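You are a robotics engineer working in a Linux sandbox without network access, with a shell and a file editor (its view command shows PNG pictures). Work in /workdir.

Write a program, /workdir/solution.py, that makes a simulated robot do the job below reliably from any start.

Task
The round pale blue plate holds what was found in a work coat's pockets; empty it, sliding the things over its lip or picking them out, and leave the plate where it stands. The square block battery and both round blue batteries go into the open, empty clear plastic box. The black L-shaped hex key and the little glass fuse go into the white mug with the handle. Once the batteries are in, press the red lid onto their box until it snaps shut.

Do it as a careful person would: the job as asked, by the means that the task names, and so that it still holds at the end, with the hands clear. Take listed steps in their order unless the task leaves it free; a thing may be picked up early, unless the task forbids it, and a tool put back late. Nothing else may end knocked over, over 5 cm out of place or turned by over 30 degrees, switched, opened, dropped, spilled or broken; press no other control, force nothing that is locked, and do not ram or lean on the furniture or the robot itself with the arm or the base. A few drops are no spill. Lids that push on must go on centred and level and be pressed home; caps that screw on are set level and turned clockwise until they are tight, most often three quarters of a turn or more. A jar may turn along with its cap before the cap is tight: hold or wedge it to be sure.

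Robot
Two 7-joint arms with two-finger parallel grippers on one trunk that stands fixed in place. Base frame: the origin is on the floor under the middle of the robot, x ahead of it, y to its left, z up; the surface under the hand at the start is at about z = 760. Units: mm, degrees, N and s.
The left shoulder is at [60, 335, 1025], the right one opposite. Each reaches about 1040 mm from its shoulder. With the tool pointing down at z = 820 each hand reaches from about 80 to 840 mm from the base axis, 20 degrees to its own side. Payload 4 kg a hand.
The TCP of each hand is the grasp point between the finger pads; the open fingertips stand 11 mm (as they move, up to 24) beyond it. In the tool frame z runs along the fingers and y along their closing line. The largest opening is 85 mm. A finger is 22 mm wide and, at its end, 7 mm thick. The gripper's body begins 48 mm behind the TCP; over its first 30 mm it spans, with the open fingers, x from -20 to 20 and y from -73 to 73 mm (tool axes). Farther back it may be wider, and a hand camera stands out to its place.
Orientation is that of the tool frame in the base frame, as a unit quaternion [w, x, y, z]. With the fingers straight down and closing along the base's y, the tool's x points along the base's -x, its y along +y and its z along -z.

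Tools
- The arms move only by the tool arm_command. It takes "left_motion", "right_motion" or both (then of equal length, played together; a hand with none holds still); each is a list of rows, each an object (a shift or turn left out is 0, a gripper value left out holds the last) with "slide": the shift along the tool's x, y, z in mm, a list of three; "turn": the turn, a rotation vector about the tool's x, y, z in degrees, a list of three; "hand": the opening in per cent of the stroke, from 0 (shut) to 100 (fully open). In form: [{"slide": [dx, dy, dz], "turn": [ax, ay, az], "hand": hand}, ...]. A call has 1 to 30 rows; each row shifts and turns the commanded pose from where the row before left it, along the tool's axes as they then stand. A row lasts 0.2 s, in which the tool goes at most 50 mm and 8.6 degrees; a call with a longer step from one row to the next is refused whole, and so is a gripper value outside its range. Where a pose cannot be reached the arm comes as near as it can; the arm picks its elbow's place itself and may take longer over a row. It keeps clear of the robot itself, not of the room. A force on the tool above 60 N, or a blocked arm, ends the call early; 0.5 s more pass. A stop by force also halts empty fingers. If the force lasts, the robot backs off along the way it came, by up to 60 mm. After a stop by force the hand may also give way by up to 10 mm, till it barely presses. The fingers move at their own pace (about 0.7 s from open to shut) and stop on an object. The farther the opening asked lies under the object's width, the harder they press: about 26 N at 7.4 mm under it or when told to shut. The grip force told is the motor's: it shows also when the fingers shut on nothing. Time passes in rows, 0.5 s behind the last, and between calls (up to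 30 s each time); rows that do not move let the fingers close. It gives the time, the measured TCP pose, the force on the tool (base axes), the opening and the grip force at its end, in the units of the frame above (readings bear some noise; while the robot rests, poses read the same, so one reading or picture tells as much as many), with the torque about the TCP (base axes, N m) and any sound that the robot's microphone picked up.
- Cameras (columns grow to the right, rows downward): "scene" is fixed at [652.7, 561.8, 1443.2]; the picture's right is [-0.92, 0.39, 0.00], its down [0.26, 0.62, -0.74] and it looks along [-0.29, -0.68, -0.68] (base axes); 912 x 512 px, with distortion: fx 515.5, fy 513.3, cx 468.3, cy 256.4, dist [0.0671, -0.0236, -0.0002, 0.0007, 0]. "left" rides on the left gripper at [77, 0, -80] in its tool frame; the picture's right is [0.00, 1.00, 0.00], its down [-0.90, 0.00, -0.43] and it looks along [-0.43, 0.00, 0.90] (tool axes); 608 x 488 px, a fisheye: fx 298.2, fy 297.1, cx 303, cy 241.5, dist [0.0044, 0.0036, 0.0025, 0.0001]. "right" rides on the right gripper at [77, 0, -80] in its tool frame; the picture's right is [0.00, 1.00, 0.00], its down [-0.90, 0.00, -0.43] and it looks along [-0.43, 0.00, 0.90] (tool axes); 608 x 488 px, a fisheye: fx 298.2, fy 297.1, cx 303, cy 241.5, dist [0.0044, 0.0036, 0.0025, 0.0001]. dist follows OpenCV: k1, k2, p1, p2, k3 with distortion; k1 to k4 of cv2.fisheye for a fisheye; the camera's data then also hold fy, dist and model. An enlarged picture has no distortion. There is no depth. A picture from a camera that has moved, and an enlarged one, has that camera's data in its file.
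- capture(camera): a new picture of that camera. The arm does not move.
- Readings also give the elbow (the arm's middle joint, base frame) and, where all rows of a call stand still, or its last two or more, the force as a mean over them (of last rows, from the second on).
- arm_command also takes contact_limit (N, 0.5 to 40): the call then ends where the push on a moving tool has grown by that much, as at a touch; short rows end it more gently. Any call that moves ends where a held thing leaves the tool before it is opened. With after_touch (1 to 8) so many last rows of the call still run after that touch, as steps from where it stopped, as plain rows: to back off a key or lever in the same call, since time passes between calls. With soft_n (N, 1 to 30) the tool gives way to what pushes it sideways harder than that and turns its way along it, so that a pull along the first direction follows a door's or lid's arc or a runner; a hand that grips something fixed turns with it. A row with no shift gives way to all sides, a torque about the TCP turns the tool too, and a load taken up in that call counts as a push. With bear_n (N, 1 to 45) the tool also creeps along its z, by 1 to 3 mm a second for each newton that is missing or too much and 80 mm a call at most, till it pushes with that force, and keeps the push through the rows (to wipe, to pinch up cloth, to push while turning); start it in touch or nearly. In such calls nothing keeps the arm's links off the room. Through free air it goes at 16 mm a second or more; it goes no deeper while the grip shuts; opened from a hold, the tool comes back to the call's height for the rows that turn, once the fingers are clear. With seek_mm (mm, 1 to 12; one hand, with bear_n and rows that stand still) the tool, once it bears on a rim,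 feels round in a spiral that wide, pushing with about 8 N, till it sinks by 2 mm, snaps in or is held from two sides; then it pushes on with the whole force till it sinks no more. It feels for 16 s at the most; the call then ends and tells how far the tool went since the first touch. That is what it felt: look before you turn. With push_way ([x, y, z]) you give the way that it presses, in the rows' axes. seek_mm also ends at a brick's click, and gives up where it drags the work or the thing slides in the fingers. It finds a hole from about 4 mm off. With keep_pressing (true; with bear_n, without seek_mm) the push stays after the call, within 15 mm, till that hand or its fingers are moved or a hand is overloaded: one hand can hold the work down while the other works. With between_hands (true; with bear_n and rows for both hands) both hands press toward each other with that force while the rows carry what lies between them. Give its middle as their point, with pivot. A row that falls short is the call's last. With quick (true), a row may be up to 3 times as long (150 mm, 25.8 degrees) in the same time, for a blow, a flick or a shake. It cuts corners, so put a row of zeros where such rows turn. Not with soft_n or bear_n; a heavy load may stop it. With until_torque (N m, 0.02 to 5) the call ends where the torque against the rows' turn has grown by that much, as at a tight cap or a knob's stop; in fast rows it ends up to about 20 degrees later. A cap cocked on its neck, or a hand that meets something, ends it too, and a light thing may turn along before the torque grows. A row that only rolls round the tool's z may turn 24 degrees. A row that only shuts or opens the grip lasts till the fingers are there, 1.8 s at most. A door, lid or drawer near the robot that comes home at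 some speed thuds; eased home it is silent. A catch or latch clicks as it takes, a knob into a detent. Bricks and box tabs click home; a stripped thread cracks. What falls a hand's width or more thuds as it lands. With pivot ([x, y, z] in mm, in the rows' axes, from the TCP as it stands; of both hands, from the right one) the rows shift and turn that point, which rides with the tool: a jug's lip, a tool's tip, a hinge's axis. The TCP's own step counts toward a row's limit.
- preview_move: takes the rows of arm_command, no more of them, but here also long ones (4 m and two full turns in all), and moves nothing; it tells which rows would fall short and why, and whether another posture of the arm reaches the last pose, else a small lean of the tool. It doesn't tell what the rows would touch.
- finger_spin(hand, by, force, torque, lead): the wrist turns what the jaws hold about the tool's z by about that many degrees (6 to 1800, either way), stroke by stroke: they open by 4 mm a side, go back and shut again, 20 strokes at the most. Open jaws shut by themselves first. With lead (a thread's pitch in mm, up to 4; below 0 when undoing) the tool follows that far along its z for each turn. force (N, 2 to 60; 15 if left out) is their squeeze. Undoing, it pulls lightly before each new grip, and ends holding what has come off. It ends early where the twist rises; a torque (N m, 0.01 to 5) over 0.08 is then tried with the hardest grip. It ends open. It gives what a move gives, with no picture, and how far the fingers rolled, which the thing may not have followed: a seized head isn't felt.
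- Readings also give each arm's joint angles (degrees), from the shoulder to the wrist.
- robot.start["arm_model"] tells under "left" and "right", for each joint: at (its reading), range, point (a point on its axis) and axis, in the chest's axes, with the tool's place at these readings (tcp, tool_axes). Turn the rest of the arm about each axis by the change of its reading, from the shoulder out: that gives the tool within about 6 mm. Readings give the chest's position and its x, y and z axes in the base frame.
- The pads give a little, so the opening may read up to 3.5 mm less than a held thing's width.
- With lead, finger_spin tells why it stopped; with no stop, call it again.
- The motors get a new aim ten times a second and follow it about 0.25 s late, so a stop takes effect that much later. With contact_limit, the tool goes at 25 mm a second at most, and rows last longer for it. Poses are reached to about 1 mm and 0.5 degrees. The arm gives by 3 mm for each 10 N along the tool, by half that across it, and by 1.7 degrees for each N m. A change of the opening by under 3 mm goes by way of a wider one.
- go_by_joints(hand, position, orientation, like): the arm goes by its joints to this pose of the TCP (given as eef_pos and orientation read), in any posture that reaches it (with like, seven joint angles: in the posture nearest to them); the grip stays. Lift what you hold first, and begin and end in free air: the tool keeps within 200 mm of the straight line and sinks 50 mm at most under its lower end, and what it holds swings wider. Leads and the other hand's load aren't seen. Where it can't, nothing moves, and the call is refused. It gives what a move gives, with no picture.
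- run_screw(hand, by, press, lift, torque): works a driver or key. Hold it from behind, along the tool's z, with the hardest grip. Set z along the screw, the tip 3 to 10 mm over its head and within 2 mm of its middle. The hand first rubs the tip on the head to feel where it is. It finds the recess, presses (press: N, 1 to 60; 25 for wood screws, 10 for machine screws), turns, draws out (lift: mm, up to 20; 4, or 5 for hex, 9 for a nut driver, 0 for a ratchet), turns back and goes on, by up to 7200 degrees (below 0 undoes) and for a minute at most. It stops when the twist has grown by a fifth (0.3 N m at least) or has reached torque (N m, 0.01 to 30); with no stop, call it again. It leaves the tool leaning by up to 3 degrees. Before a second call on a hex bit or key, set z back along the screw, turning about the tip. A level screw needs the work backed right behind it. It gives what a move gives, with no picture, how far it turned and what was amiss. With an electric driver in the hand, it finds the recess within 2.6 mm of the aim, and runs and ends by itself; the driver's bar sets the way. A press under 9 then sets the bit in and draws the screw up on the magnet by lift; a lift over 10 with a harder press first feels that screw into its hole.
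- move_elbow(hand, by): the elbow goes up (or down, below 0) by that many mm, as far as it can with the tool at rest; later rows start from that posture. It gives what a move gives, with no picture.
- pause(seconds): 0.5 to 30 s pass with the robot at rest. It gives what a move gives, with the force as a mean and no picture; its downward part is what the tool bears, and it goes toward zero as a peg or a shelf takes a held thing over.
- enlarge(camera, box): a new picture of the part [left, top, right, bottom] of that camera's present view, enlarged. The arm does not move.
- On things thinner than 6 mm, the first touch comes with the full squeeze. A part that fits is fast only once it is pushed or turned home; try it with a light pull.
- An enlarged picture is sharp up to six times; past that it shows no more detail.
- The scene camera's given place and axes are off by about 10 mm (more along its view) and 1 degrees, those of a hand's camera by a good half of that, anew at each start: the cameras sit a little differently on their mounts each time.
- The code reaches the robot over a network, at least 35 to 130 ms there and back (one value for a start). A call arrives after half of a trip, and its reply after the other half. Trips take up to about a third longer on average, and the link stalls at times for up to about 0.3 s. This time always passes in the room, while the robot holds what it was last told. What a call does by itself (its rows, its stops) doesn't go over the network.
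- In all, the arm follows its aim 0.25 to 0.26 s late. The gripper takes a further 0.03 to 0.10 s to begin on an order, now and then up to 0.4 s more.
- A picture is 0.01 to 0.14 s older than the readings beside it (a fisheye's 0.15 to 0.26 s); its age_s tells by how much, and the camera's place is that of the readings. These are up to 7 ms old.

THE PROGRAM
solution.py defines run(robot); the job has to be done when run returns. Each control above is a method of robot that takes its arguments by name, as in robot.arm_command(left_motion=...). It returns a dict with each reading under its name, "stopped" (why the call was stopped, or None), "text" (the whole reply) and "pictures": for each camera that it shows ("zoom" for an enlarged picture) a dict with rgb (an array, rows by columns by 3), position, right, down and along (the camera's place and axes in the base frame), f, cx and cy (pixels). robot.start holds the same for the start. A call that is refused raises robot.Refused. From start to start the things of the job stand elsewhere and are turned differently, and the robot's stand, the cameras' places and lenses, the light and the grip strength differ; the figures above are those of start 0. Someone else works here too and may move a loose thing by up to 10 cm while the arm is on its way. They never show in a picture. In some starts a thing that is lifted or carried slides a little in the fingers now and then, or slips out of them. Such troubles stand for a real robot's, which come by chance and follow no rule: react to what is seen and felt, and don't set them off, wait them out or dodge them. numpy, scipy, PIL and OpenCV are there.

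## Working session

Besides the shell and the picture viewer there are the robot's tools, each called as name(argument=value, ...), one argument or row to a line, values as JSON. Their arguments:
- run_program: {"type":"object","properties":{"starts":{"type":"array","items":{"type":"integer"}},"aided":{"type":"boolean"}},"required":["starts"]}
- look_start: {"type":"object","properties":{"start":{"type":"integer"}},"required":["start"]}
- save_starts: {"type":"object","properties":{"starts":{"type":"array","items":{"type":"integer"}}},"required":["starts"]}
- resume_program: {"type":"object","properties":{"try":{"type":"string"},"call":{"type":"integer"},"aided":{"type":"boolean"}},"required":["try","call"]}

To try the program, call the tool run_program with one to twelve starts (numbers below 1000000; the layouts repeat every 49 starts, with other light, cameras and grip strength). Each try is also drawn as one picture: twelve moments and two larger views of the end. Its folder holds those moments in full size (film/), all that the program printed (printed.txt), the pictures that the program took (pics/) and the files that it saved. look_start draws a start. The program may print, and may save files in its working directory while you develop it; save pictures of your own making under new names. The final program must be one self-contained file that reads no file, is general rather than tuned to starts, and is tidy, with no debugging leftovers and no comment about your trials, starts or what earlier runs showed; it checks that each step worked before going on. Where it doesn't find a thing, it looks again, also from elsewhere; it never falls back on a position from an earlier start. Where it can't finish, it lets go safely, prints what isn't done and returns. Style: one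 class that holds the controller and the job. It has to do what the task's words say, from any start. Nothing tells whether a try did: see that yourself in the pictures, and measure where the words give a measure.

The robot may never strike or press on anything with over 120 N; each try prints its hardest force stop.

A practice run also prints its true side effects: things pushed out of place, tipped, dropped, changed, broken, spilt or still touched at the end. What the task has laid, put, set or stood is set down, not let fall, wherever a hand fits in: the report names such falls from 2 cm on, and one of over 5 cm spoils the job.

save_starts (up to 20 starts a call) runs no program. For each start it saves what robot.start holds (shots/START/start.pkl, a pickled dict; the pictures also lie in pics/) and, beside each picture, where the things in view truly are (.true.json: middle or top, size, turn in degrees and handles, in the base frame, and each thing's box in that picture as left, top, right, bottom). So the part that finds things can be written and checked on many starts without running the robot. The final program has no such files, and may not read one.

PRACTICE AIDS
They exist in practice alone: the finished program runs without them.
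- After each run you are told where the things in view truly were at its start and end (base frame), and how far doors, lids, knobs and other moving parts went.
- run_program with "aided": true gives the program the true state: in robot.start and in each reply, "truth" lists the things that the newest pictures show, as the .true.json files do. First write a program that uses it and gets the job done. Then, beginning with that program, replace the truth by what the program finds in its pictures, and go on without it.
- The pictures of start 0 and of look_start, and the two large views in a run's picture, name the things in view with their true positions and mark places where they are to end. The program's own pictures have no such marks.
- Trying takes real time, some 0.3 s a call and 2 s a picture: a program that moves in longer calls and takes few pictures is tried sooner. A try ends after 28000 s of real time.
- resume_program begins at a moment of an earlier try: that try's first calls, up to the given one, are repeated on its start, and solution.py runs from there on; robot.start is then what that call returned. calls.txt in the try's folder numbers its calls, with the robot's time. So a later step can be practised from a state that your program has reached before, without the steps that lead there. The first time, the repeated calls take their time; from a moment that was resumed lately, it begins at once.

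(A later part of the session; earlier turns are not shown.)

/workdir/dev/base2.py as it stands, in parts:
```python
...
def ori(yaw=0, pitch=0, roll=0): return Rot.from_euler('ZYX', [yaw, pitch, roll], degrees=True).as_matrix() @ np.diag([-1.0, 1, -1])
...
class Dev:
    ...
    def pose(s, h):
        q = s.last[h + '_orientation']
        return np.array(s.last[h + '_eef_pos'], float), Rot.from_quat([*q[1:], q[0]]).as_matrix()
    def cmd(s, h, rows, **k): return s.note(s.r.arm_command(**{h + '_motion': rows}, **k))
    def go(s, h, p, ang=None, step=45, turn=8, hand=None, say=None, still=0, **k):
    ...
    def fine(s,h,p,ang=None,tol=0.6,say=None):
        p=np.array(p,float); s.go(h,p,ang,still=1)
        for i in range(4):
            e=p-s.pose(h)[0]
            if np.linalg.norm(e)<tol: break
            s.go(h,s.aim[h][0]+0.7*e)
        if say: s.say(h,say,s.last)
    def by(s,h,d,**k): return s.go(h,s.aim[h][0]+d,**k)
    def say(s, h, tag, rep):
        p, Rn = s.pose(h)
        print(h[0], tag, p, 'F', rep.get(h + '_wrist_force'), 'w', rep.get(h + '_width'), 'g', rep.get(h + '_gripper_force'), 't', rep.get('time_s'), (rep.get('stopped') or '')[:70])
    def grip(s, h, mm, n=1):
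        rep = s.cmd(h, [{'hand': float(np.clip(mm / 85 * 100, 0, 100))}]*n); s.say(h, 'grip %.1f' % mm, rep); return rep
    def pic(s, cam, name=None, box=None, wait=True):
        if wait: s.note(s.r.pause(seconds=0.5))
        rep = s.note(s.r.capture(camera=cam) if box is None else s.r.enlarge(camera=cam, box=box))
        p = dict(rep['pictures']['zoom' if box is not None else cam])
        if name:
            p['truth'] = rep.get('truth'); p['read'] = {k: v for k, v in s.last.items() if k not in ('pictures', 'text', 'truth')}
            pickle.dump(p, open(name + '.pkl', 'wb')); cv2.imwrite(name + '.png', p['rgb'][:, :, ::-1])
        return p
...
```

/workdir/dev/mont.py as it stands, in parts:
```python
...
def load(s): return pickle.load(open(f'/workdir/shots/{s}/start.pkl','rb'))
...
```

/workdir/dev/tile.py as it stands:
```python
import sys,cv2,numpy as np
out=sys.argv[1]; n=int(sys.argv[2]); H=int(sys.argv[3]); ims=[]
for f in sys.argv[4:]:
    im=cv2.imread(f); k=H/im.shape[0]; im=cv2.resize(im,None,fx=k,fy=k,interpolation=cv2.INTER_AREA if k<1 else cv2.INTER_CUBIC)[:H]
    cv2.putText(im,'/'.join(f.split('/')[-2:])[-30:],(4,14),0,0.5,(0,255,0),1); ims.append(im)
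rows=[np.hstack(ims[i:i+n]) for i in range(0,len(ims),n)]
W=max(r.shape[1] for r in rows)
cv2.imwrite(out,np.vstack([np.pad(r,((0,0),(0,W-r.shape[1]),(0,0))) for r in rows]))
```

```bash
cd /workdir
cat > dev/e16.py <<'EOF'
def run(robot):
    d = Dev(robot); h='left'
    def T(n): return [x for x in d.truth if x['name']==n][0]
    def tell(): 
        l,b=T('lid'),T('food box'); print('      lid-box',np.array(l['centre'])-b['centre'],l['yaw']-b['yaw'],'tilt',l['tilt'],l['foot_top_z'],'box',b['centre'],b['yaw'],b['tilt'])
    ex,ey,eyaw=eval(open('/workdir/dev/par.txt').read())
    d.pic(h)
    b=T('food box'); l=T('lid'); a=d.ang[h].copy(); a[0]+=b['yaw']+eyaw-l['yaw']
    d.go(h,d.aim[h][0],a); l=T('lid')
    e=np.r_[np.array(b['centre'][:2])+[ex,ey]-l['centre'][:2],0]; p=d.pose(h)[0]+e; p[2]=879
    d.fine(h,p); tell()
    r=d.by(h,[0,0,-14],step=2,contact_limit=3,say='on'); tell()
    d.grip(h,22); tell(); d.by(h,[0,0,25],step=10); tell()
    l=np.array(T('lid')['centre']); d.go(h,[l[0],l[1]+30,950],hand=0); d.pic(h,'loose'); d.go(h,[l[0],l[1],880],(90,0),hand=0); d.by(h,[0,0,-30],step=1,contact_limit=2.5,say='touch'); tell()
    for i in range(3):
        r=d.cmd(h,[{}]*3,bear_n=12,seek_mm=6); d.say(h,'seek',r); print(r['text'].split('\n')[0][:400], r['stopped']); tell()
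        if d.pose(h)[0][2]<856.5: break
    d.aim[h]=d.pose(h);  d.by(h,[0,0,40],step=10); tell()
EOF
cat dev/base2.py dev/e16.py > solution.py; echo "(3,3,1.5)" > dev/par.txt
```

```text
(no output)
```

resume_program(
  try="019_start0",
  call=81,
  aided=true,
)

```text
start 0: the program ran to its end; ended at 144 s after 15 calls; force stops 0; side effects: none; picture: runs/021_start0/film.png
truly, at the start (base frame, mm): block battery middle [428.0, -103.0, 788.0], turned -90.0 degrees; food box middle [490.0, 240.0, 797.0], turned -90.0 degrees; aa battery middle [378.0, -44.0, 771.0], turned -94.0 degrees; aa battery middle [347.0, -82.0, 772.0], turned -88.0 degrees; glass fuse middle [439.0, -33.0, 767.0], turned -90.0 degrees; mug middle [318.0, -305.0, 807.0], turned -30.0 degrees; hex key middle [401.0, -70.0, 767.0], turned 0.0 degrees; plate middle [397.0, -68.0, 774.0], turned -90.0 degrees; brown wire middle [279.0, -131.0, 762.0]; white wire middle [272.0, -138.0, 762.0]; black extension lead middle [451.0, 72.0, 765.0]; red wire tangle middle [258.0, -132.0, 762.0], turned -89.0 degrees; old toothbrush middle [298.0, 201.0, 771.0], turned -79.0 degrees; tweezer leaf middle [340.0, 261.0, 767.0], turned to 3.2 degrees (shut 3.0, open 0.0); lid middle [610.0, -150.0, 778.0], turned -90.0 degrees; cross bit middle [274.0, 192.0, 775.0], turned 10.0 degrees
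truly, at the end (base frame, mm): block battery middle [486.0, 204.0, 794.0], turned -177.0 degrees; food box middle [487.0, 240.0, 796.0], turned -89.0 degrees; aa battery middle [479.0, 225.0, 777.0], turned -180.0 degrees; glass fuse middle [439.0, -33.0, 767.0], turned -90.0 degrees; mug middle [318.0, -305.0, 807.0], turned -30.0 degrees; hex key middle [401.0, -70.0, 767.0], turned 0.0 degrees; lid middle [487.0, 240.0, 827.0], turned -89.0 degrees; flex bracket middle [386.0, 338.0, 770.0], turned -90.0 degrees; used cotton swab middle [459.0, 387.0, 765.0], turned -69.0 degrees; spudger middle [614.0, 312.0, 762.0], turned -81.0 degrees; tweezer leaf middle [340.0, 261.0, 767.0], turned to 3.2 degrees (shut 3.0, open 0.0); bent tweezers middle [345.0, 269.0, 763.0], turned 41.0 degrees; silicone repair mat middle [418.0, 378.0, 763.0], turned -90.0 degrees; opened phone middle [357.0, 347.0, 767.0], turned -90.0 degrees; battery bracket middle [389.0, 371.0, 770.0], turned -90.0 degrees; screen flex cable middle [344.0, 328.0, 770.0], turned -90.0 degrees
truly, parts that move: tweezer leaf turns from 3 (shut) to 0 (open) degrees: 3.2 at the start, 3.2 to 3.2 on the way, 3.2 at the end
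      lid-box [ 3.  2. 52.] 2.0 tilt 0 [839.0, 856.0] box [488.0, 240.0, 796.0] -89.0 0
l on [448.3 247.2 866.2] F [0.1, 0.2, 1.0] w 12.0 g 25.8 t 120.2 stopped in row 7 (left hand): the force on the tool changed by as much
      lid-box [ 4.  1. 39.] 2.0 tilt 1 [826.0, 845.0] box [487.0, 240.0, 797.0] -89.0 1
l grip 22.0 [448.3 247.2 866.3] F [0.3, 0.4, 0.1] w 21.9 g 0.0 t 121.2 
      lid-box [ 8.  0. 39.] 2.0 tilt 1 [826.0, 844.0] box [488.0, 240.0, 796.0] -89.0 0
      lid-box [ 6.  0. 36.] 1.0 tilt 10 [815.0, 848.0] box [488.0, 240.0, 796.0] -89.0 0
l touch [495.  241.4 860.6] F [-0.1, -0.7, 1.6] w 0.1 g 20.4 t 130.9 stopped in row 21 (left hand): the force on the tool changed by as muc
      lid-box [ 6.  0. 36.] 1.0 tilt 10 [815.0, 848.0] box [488.0, 240.0, 796.0] -89.0 0
   >> heard: snap
l seek [490.1 242.  855.2] F [-0.2, 0.4, 0.7] w 0.1 g 16.1 t 142.7 stopped in row 3 (left hand): it sank and bears again, or is held from
time_s: 142.7 stopped in row 3 (left hand): it sank and bears again, or is held from two sides; the commanded pose is now the measured one
      lid-box [ 0.  0. 31.] 0.0 tilt 0 [818.0, 835.0] box [487.0, 240.0, 796.0] -89.0 0
      lid-box [ 0.  0. 31.] 0.0 tilt 0 [818.0, 835.0] box [487.0, 240.0, 796.0] -89.0 0
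```

```bash
cd /workdir; cat >> dev/e16.py <<'EOF'
    l=np.array(T('lid')['centre']); R=ori(90,20); p=np.array([l[0]-43,l[1],831.2])-R@np.array([0,0,23.2]); p[2]+=3.8
    d.go(h,p+[0,0,20],(90,20),hand=30); d.fine(h,p+[0,0,0.8]); d.grip(h,0); d.by(h,[0,0,8],step=2,say='pull'); tell()
EOF
cat dev/base2.py dev/e16.py > solution.py; echo "(-3,5,-2)" > dev/par.txt
```

```text
(no output)
```

resume_program(
  try="019_start0",
  call=81,
  aided=true,
)

```text
start 0: the program ran to its end; ended at 151 s after 25 calls; force stops 0; side effects: food box/cap is still touched; picture: runs/022_start0/film.png
truly, at the start (base frame, mm): block battery middle [428.0, -103.0, 788.0], turned -90.0 degrees; food box middle [490.0, 240.0, 797.0], turned -90.0 degrees; aa battery middle [378.0, -44.0, 771.0], turned -94.0 degrees; aa battery middle [347.0, -82.0, 772.0], turned -88.0 degrees; glass fuse middle [439.0, -33.0, 767.0], turned -90.0 degrees; mug middle [318.0, -305.0, 807.0], turned -30.0 degrees; hex key middle [401.0, -70.0, 767.0], turned 0.0 degrees; plate middle [397.0, -68.0, 774.0], turned -90.0 degrees; brown wire middle [279.0, -131.0, 762.0]; white wire middle [272.0, -138.0, 762.0]; black extension lead middle [451.0, 72.0, 765.0]; red wire tangle middle [258.0, -132.0, 762.0], turned -89.0 degrees; old toothbrush middle [298.0, 201.0, 771.0], turned -79.0 degrees; tweezer leaf middle [340.0, 261.0, 767.0], turned to 3.2 degrees (shut 3.0, open 0.0); lid middle [610.0, -150.0, 778.0], turned -90.0 degrees; cross bit middle [274.0, 192.0, 775.0], turned 10.0 degrees
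truly, at the end (base frame, mm): block battery middle [483.0, 209.0, 797.0], turned -178.0 degrees; food box middle [485.0, 245.0, 801.0], turned -90.0 degrees; aa battery middle [476.0, 226.0, 781.0], turned -178.0 degrees; glass fuse middle [439.0, -33.0, 767.0], turned -90.0 degrees; mug middle [318.0, -305.0, 807.0], turned -30.0 degrees; hex key middle [401.0, -70.0, 767.0], turned 0.0 degrees; lid middle [486.0, 242.0, 830.0], turned -90.0 degrees; flex bracket middle [386.0, 338.0, 770.0], turned -90.0 degrees; tweezer leaf middle [340.0, 261.0, 767.0], turned to 3.2 degrees (shut 3.0, open 0.0); bent tweezers middle [345.0, 269.0, 763.0], turned 41.0 degrees; screen flex cable middle [344.0, 328.0, 770.0], turned -90.0 degrees; opened phone middle [357.0, 347.0, 767.0], turned -90.0 degrees; battery bracket middle [389.0, 371.0, 770.0], turned -90.0 degrees; silicone repair mat middle [418.0, 378.0, 763.0], turned -90.0 degrees; phone battery middle [345.0, 347.0, 768.0], turned -90.0 degrees; board flex cable middle [343.0, 349.0, 770.0], turned -90.0 degrees
truly, parts that move: tweezer leaf turns from 3 (shut) to 0 (open) degrees: 3.2 at the start, 3.2 to 3.2 on the way, 3.2 at the end
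      lid-box [-3.  5. 52.] -2.0 tilt 0 [840.0, 857.0] box [488.0, 240.0, 796.0] -89.0 0
l on [443.  252.6 865.1] F [0.4, 0.9, 0.8] w 12.0 g 25.5 t 121.4 
      lid-box [-2.  3. 40.] -2.0 tilt 6 [818.0, 856.0] box [488.0, 240.0, 797.0] -89.0 1
l grip 22.0 [442.6 252.  865.1] F [-0.4, -0.1, 0.6] w 21.8 g 0.1 t 122.3 
      lid-box [-1.  3. 39.] -1.0 tilt 7 [816.0, 854.0] box [488.0, 240.0, 796.0] -89.0 0
      lid-box [-1.  3. 39.] -1.0 tilt 7 [816.0, 854.0] box [488.0, 240.0, 796.0] -89.0 0
l touch [485.6 242.9 864.8] F [0.7, -0.3, 0.2] w 0.1 g 16.5 t 130.8 stopped in row 17 (left hand): the force on the tool changed by as muc
      lid-box [-1.  3. 39.] -1.0 tilt 7 [816.0, 854.0] box [488.0, 240.0, 796.0] -89.0 0
   >> heard: snap
l seek [481.7 243.9 854.3] F [-0.3, -0.2, 0.5] w 0.1 g 20.6 t 141.8 stopped in row 3 (left hand): it sank and bears again, or is held from
time_s: 141.8 stopped in row 3 (left hand): it sank and bears again, or is held from two sides; the commanded pose is now the measured one
      lid-box [ 0.  0. 30.] 1.0 tilt 0 [817.0, 834.0] box [487.0, 241.0, 796.0] -90.0 0
      lid-box [ 0.  0. 30.] 1.0 tilt 0 [817.0, 834.0] box [487.0, 241.0, 796.0] -90.0 0
l grip 0.0 [444.3 248.7 858.3] F [-0.2, -0.4, 0.6] w 11.9 g 26.2 t 149.9 
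l pull [443.3 249.7 865.3] F [-0.3, 0.5, -1.5] w 11.9 g 25.7 t 151.3 
      lid-box [ 1. -3. 29.] 0.0 tilt 5 [814.0, 846.0] box [485.0, 245.0, 801.0] -90.0 5
```

```bash
cd /workdir
python - <<'EOF'
import pickle,json,glob,numpy as np
s=pickle.load(open('shots/0/start.pkl','rb'))
print([k for k in s]); 
for h in ('left','right'):
    m=s['arm_model'][h]; print(h, m.keys() if isinstance(m,dict) else type(m))
    for j in m['joints']: print('  ',j)
for i in range(39):
    T={}
    for f in glob.glob(f'shots/{i}/pics/*.true.json'):
        j=json.load(open(f)); j=j if isinstance(j,list) else j.get('things',j)
        for x in j: T[x['name']]=x
    s=pickle.load(open(f'shots/{i}/start.pkl','rb'))
    g=lambda n:(T[n]['centre'],T[n].get('yaw')) if n in T else None
    print(i,g('block battery'),g('mug'),g('food box'),np.round(s['left_eef_pos']).astype(int),np.round(s['right_eef_pos']).astype(int))
EOF
cat dev/e4.py | head -20; grep -n cal_ dev/e*.py | head
```

```text
['stopped', 'text', 'time_s', 'left_eef_pos', 'left_orientation', 'left_wrist_force', 'left_torque', 'left_width', 'left_gripper_force', 'left_joint angles', 'left_elbow', 'right_eef_pos', 'right_orientation', 'right_wrist_force', 'right_torque', 'right_width', 'right_gripper_force', 'right_joint angles', 'right_elbow', 'chest position', 'chest axes', 'pictures', 'arm_model']
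left dict_keys(['at', 'range', 'point', 'axis', 'slides', 'tcp', 'tool_axes'])
def run(robot):
    d = Dev(robot)
    k=0
    for h,c in (('right',np.array([430,-150,760.])),('left',np.array([480,200,760.]))):
        s=-1 if h=='right' else 1
        for off,yaw,pit in [((0,0,260),0,0),((90,0,230),0,22),((0,0,180),s*45,10),((0,-s*30,250),s*90,0),((-20,0,170),s*135,15),((-40,40,230),s*180,0),((0,0,300),0,10)]:
            if yaw==0 and k%7==6: d.go(h,c+[0,0,300],down(s*90),say=False)
            d.go(h,c+off,down(yaw,pit),say=False); d.note(robot.pause(seconds=0.5)); d.pic(h,'cal_%s%d'%(h,k%7)); k+=1
        d.go(h,[380,s*300,1100],down(0),say=False)
dev/e3.py:30:            d.go(h,c+off,down(yaw,pit)); d.pic(h,'cal_%s%d'%(h,k%7)); k+=1
dev/e4.py:8:            d.go(h,c+off,down(yaw,pit),say=False); d.note(robot.pause(seconds=0.5)); d.pic(h,'cal_%s%d'%(h,k%7)); k+=1Traceback (most recent call last):
  File "<stdin>", line 6, in <module>
KeyError: 'joints'
```

```bash
cd /workdir; python dev/tile.py view/a.png 3 360 $(for i in 1 2 4 5 7 12 16 20 25; do ls shots/$i/pics/*scene.png; done)
```

```text
(no output)
```

View /workdir/view/a.png

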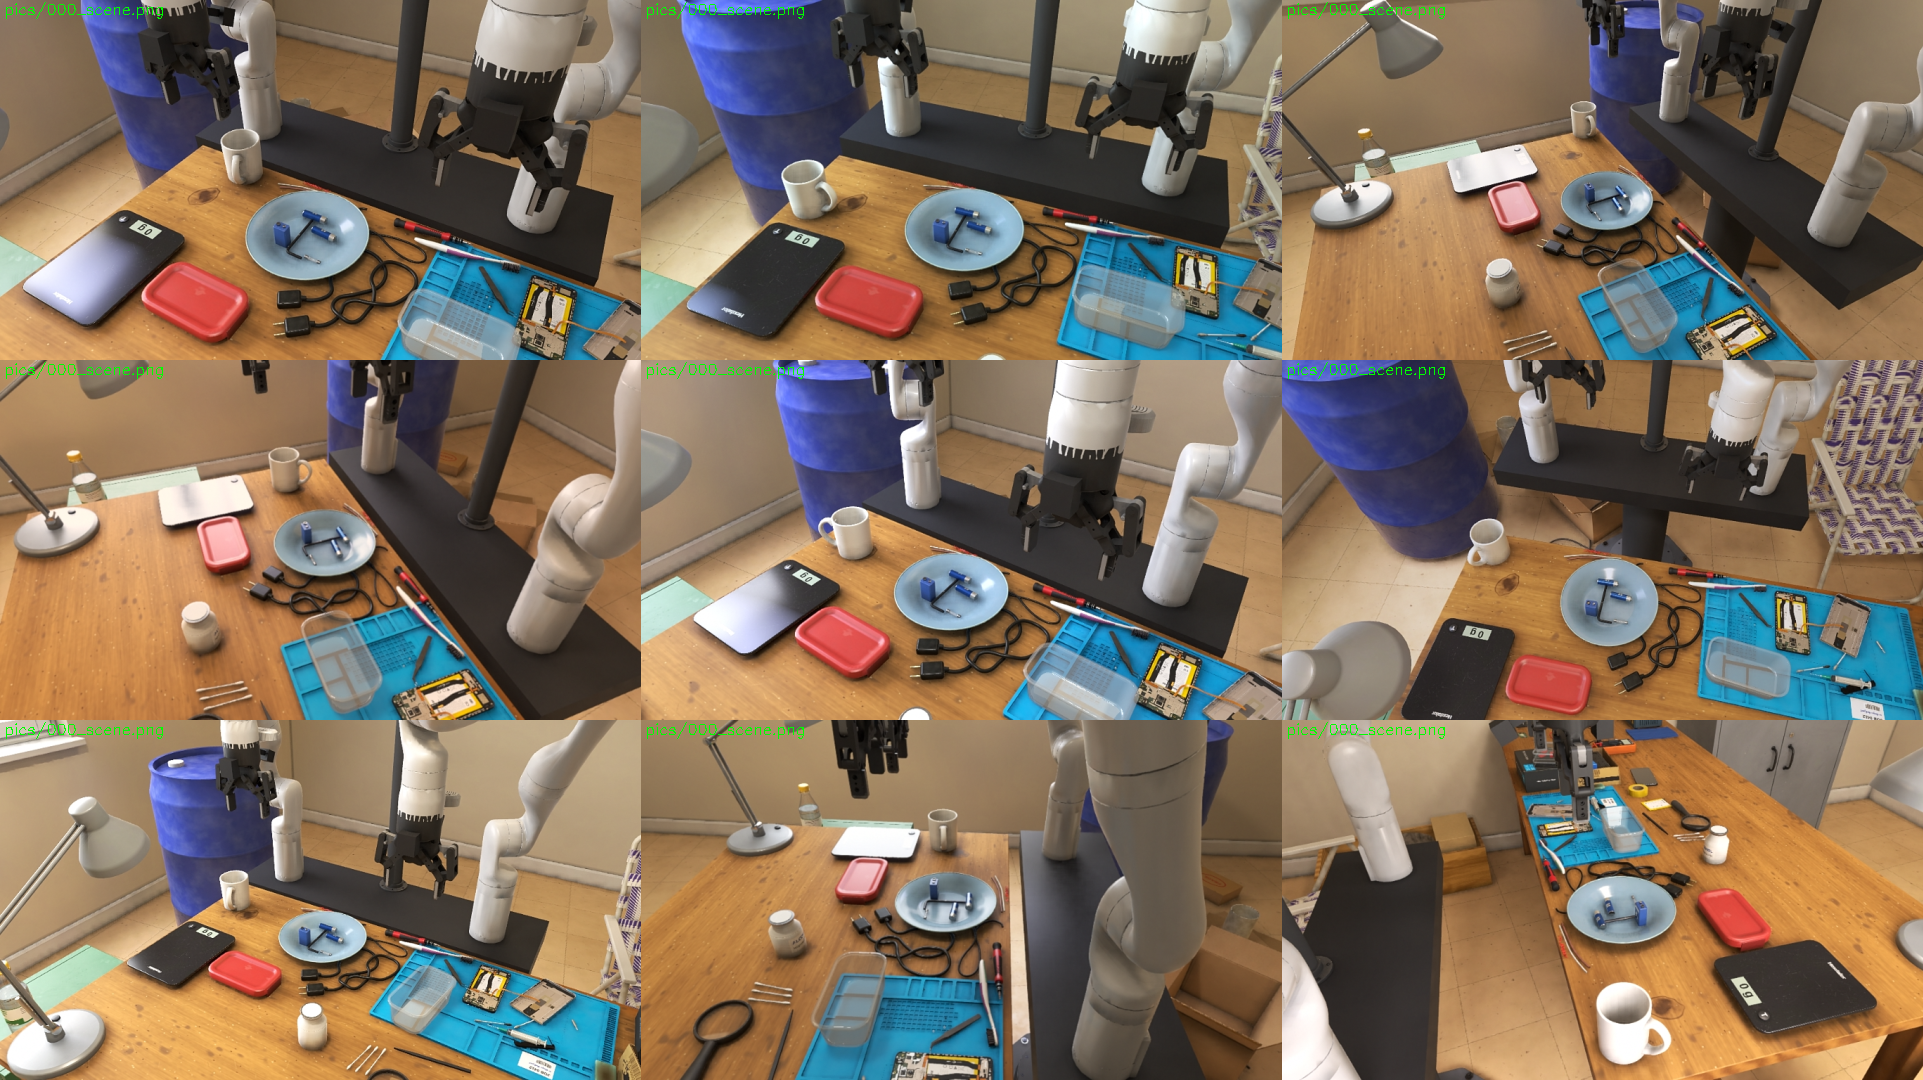

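```bash
cd /workdir; python - <<'EOF'
import pickle,json,glob,numpy as np,cv2
np.set_printoptions(precision=1,suppress=True,linewidth=200)
s=pickle.load(open('shots/0/start.pkl','rb'))
for h in ('left','right'):
    m=s['arm_model'][h]; print(h,m['at'],m['range'])
P={}
for i in range(39):
    T={}
    for f in glob.glob(f'shots/{i}/pics/*.true.json'):
        j=json.load(open(f)); j=j if isinstance(j,list) else j.get('things',j)
        for x in j: T[x['name']]=x
    s=pickle.load(open(f'shots/{i}/start.pkl','rb'))
    P[i]=np.array(T['block battery']['centre'])-[32,-35,28]
    g=lambda n:(str((np.array(T[n]['centre'])-P[i]).astype(int))+' %d'%T[n].get('yaw')) if n in T else None
    print(i,P[i].astype(int),'mug',g('mug'),'box',g('food box'),np.round(s['left_eef_pos']).astype(int),np.round(s['right_eef_pos']).astype(int))
A=np.zeros((3,3));b=np.zeros(3)
for i,(u,v) in {0:(200,68),4:((1412-1282)/.703,58/.703),16:(113/.703,(850-720)/.703)}.items():
    c=pickle.load(open(f'shots/{i}/start.pkl','rb'))['pictures']['scene']
    K=np.array([[c['f'],0,c['cx']],[0,c['fy'],c['cy']],[0,0,1]]); m=cv2.undistortPoints(np.array([[[u,v]]],float),K,np.array(c['dist']))[0,0]
    r=m[0]*np.array(c['right'])+m[1]*np.array(c['down'])+np.array(c['along']); r/=np.linalg.norm(r); M=np.eye(3)-np.outer(r,r); A+=M; b+=M@(np.array(c['position'])-P[i])
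print('lamp shade mouth rel. plate',np.linalg.solve(A,b))
EOF
```

```text
left [3.02, 13.94, -27.95, 73.1, 6.51, 94.51, 150.26] [[-175.0, 175.0], [-126.0, 126.0], [-175.0, 175.0], [2.0, 145.0], [-175.0, 175.0], [-117.0, 117.0], [-175.0, 175.0]]
right [-38.23, 21.71, -80.77, 84.18, 21.42, 91.96, 138.91] [[-175.0, 175.0], [-126.0, 126.0], [-175.0, 175.0], [2.0, 145.0], [-175.0, 175.0], [-117.0, 117.0], [-175.0, 175.0]]
0 [396 -68 760] mug [ -78 -237   47] -30 box [ 94 308  37] -90 [ 427  170 1150] [ 404 -220 1122]
1 [347 -18 760] mug [ -86 -215   47] 27 box [ 93 308  37] -90 [ 464  283 1103] [ 440 -133 1073]
2 [397 -18 760] mug [  44 -305   47] 81 box [ 93 308  37] -90 [ 484  246 1074] [ 440 -134 1083]
3 [347 -18 760] mug [ -93 -272   47] 112 box [ 93 308  37] -90 [ 393  239 1137] [ 435 -147 1102]
4 [497  32 760] mug [ -92 -341   47] 91 box [ 93 308  37] -90 [ 385  252 1116] [ 454  -75 1122]
5 [347 -18 760] mug [  -8 -270   47] 142 box [ 93 308  37] -90 [ 343  155 1170] [ 447 -108 1127]
6 [347 -18 760] mug [  14 -256   47] 33 box [ 93 308  37] -90 [ 343  154 1173] [ 430 -163 1111]
7 [347 -18 760] mug [   8 -290   47] -60 box [ 93 308  37] -90 [ 481  254 1074] [ 366  -90 1169]
8 [346 -68 760] mug [  21 -200   47] 130 box [ 94 308  37] -90 [ 440  135 1125] [ 426 -174 1115]
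9 [347 -18 760] mug [  13 -233   47] -173 box [ 93 308  37] -90 [ 494  226 1066] [ 434 -152 1096]
10 [347 -18 760] mug [ -44 -253   47] -102 box [ 75 313  36] -179 [ 416  196 1092] [ 448 -106 1129]
11 [347  32 760] mug [ -18 -339   47] 86 box [ 93 308  37] -90 [ 388  247 1173] [ 375  -36 1124]
12 [547 -18 760] mug [ -67 -323   47] -19 box [108 307  37] -96 [ 429  165 1077] [ 349 -139 1176]
13 [347 -18 760] mug [  25 -242   47] 128 box [ 93 308  37] -90 [ 416  195 1154] [ 431 -160 1123]
14 [346 -68 760] mug [ -82 -252   47] 8 box [ 94 308  37] -90 [ 415  198 1141] [ 408 -212 1168]
15 [347 -18 760] mug [-104 -248   47] -105 box [ 93 308  37] -90 [ 418  191 1143] [ 448 -103 1108]
16 [347 -18 760] mug [ -14 -307   47] 27 box [108 314  37] 171 [ 477  260 1077] [ 433 -154 1130]
17 [347 -18 760] mug [  23 -218   47] -91 box [ 93 308  37] -90 [ 420  187 1128] [ 439 -136 1127]
18 [347 -18 760] mug [ -73 -266   47] 86 box [ 93 308  37] -90 [ 417  193 1131] [ 368  -75 1150]
19 [347 -68 760] mug [ -40 -342   47] -176 box [ 93 308  37] -90 [ 439  138 1133] [ 428 -168 1078]
20 [347 -18 760] mug [  37 -272   47] 98 box [118 305  37] 91 [ 423  181 1135] [ 448 -106 1068]
21 [397 -18 760] mug [  -7 -277   47] -122 box [ 93 308  37] -90 [ 417  195 1160] [ 356 -121 1161]
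22 [397  32 760] mug [ -57 -233   47] -137 box [ 93 308  37] -90 [ 430  333 1127] [ 370  -69 1149]
23 [347 -18 760] mug [  30 -200   47] 90 box [ 93 308  37] -90 [ 377  264 1145] [ 426 -172 1117]
24 [347 -18 760] mug [ -24 -211   47] -54 box [ 93 308  37] -90 [ 415  197 1133] [ 361 -105 1153]
25 [547 -18 760] mug [ -77 -317   47] -48 box [ 93 308  37] -90 [ 429  166 1088] [ 434 -152 1096]
26 [347 -18 760] mug [ -62 -311   47] 41 box [ 93 308  37] -90 [ 408  211 1126] [ 448 -105 1114]
27 [396 -68 760] mug [  44 -242   47] 107 box [ 94 308  37] -90 [ 416  197 1117] [ 425 -175 1069]
28 [397 -18 760] mug [ -70 -299   47] 11 box [ 93 308  37] -90 [ 416  197 1133] [ 435 -149 1067]
29 [547 -18 760] mug [ -32 -317   47] -49 box [ 93 308  37] -90 [ 425  175 1113] [ 428 -168 1078]
30 [347 -18 760] mug [   3 -266   47] -157 box [ 93 308  37] -90 [ 389  245 1107] [ 448 -102 1122]
31 [397 -18 760] mug [  11 -288   47] 50 box [ 93 308  37] -90 [ 467  278 1067] [ 365  -91 1172]
32 [347 -18 760] mug [  28 -239   47] -104 box [ 93 308  37] -90 [ 449  307 1094] [ 362 -101 1148]
33 [347 -18 760] mug [ -75 -215   47] -53 box [ 93 308  37] -90 [ 418  192 1159] [ 438 -139 1101]
34 [347 -18 760] mug [  -4 -236   47] -167 box [ 93 308  37] -90 [ 408  212 1099] [ 369  -75 1142]
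35 [397 -18 760] mug [ -49 -196   47] -100 box [ 93 308  37] -90 [ 394  237 1166] [ 444 -120 1103]
36 [347 -18 760] mug [ -86 -246   47] -10 box [ 93 308  37] -90 [ 380  260 1166] [ 446 -111 1093]
37 [347 -18 760] mug [  -5 -320   47] -52 box [ 93 308  37] -90 [ 420  186 1103] [ 360 -109 1161]
38 [346 -68 760] mug [  -3 -308   47] 11 box [ 94 308  37] -90 [ 434  153 1070] [ 423 -180 1108]
lamp shade mouth rel. plate [ 331.7 -276.6  327.1]
```

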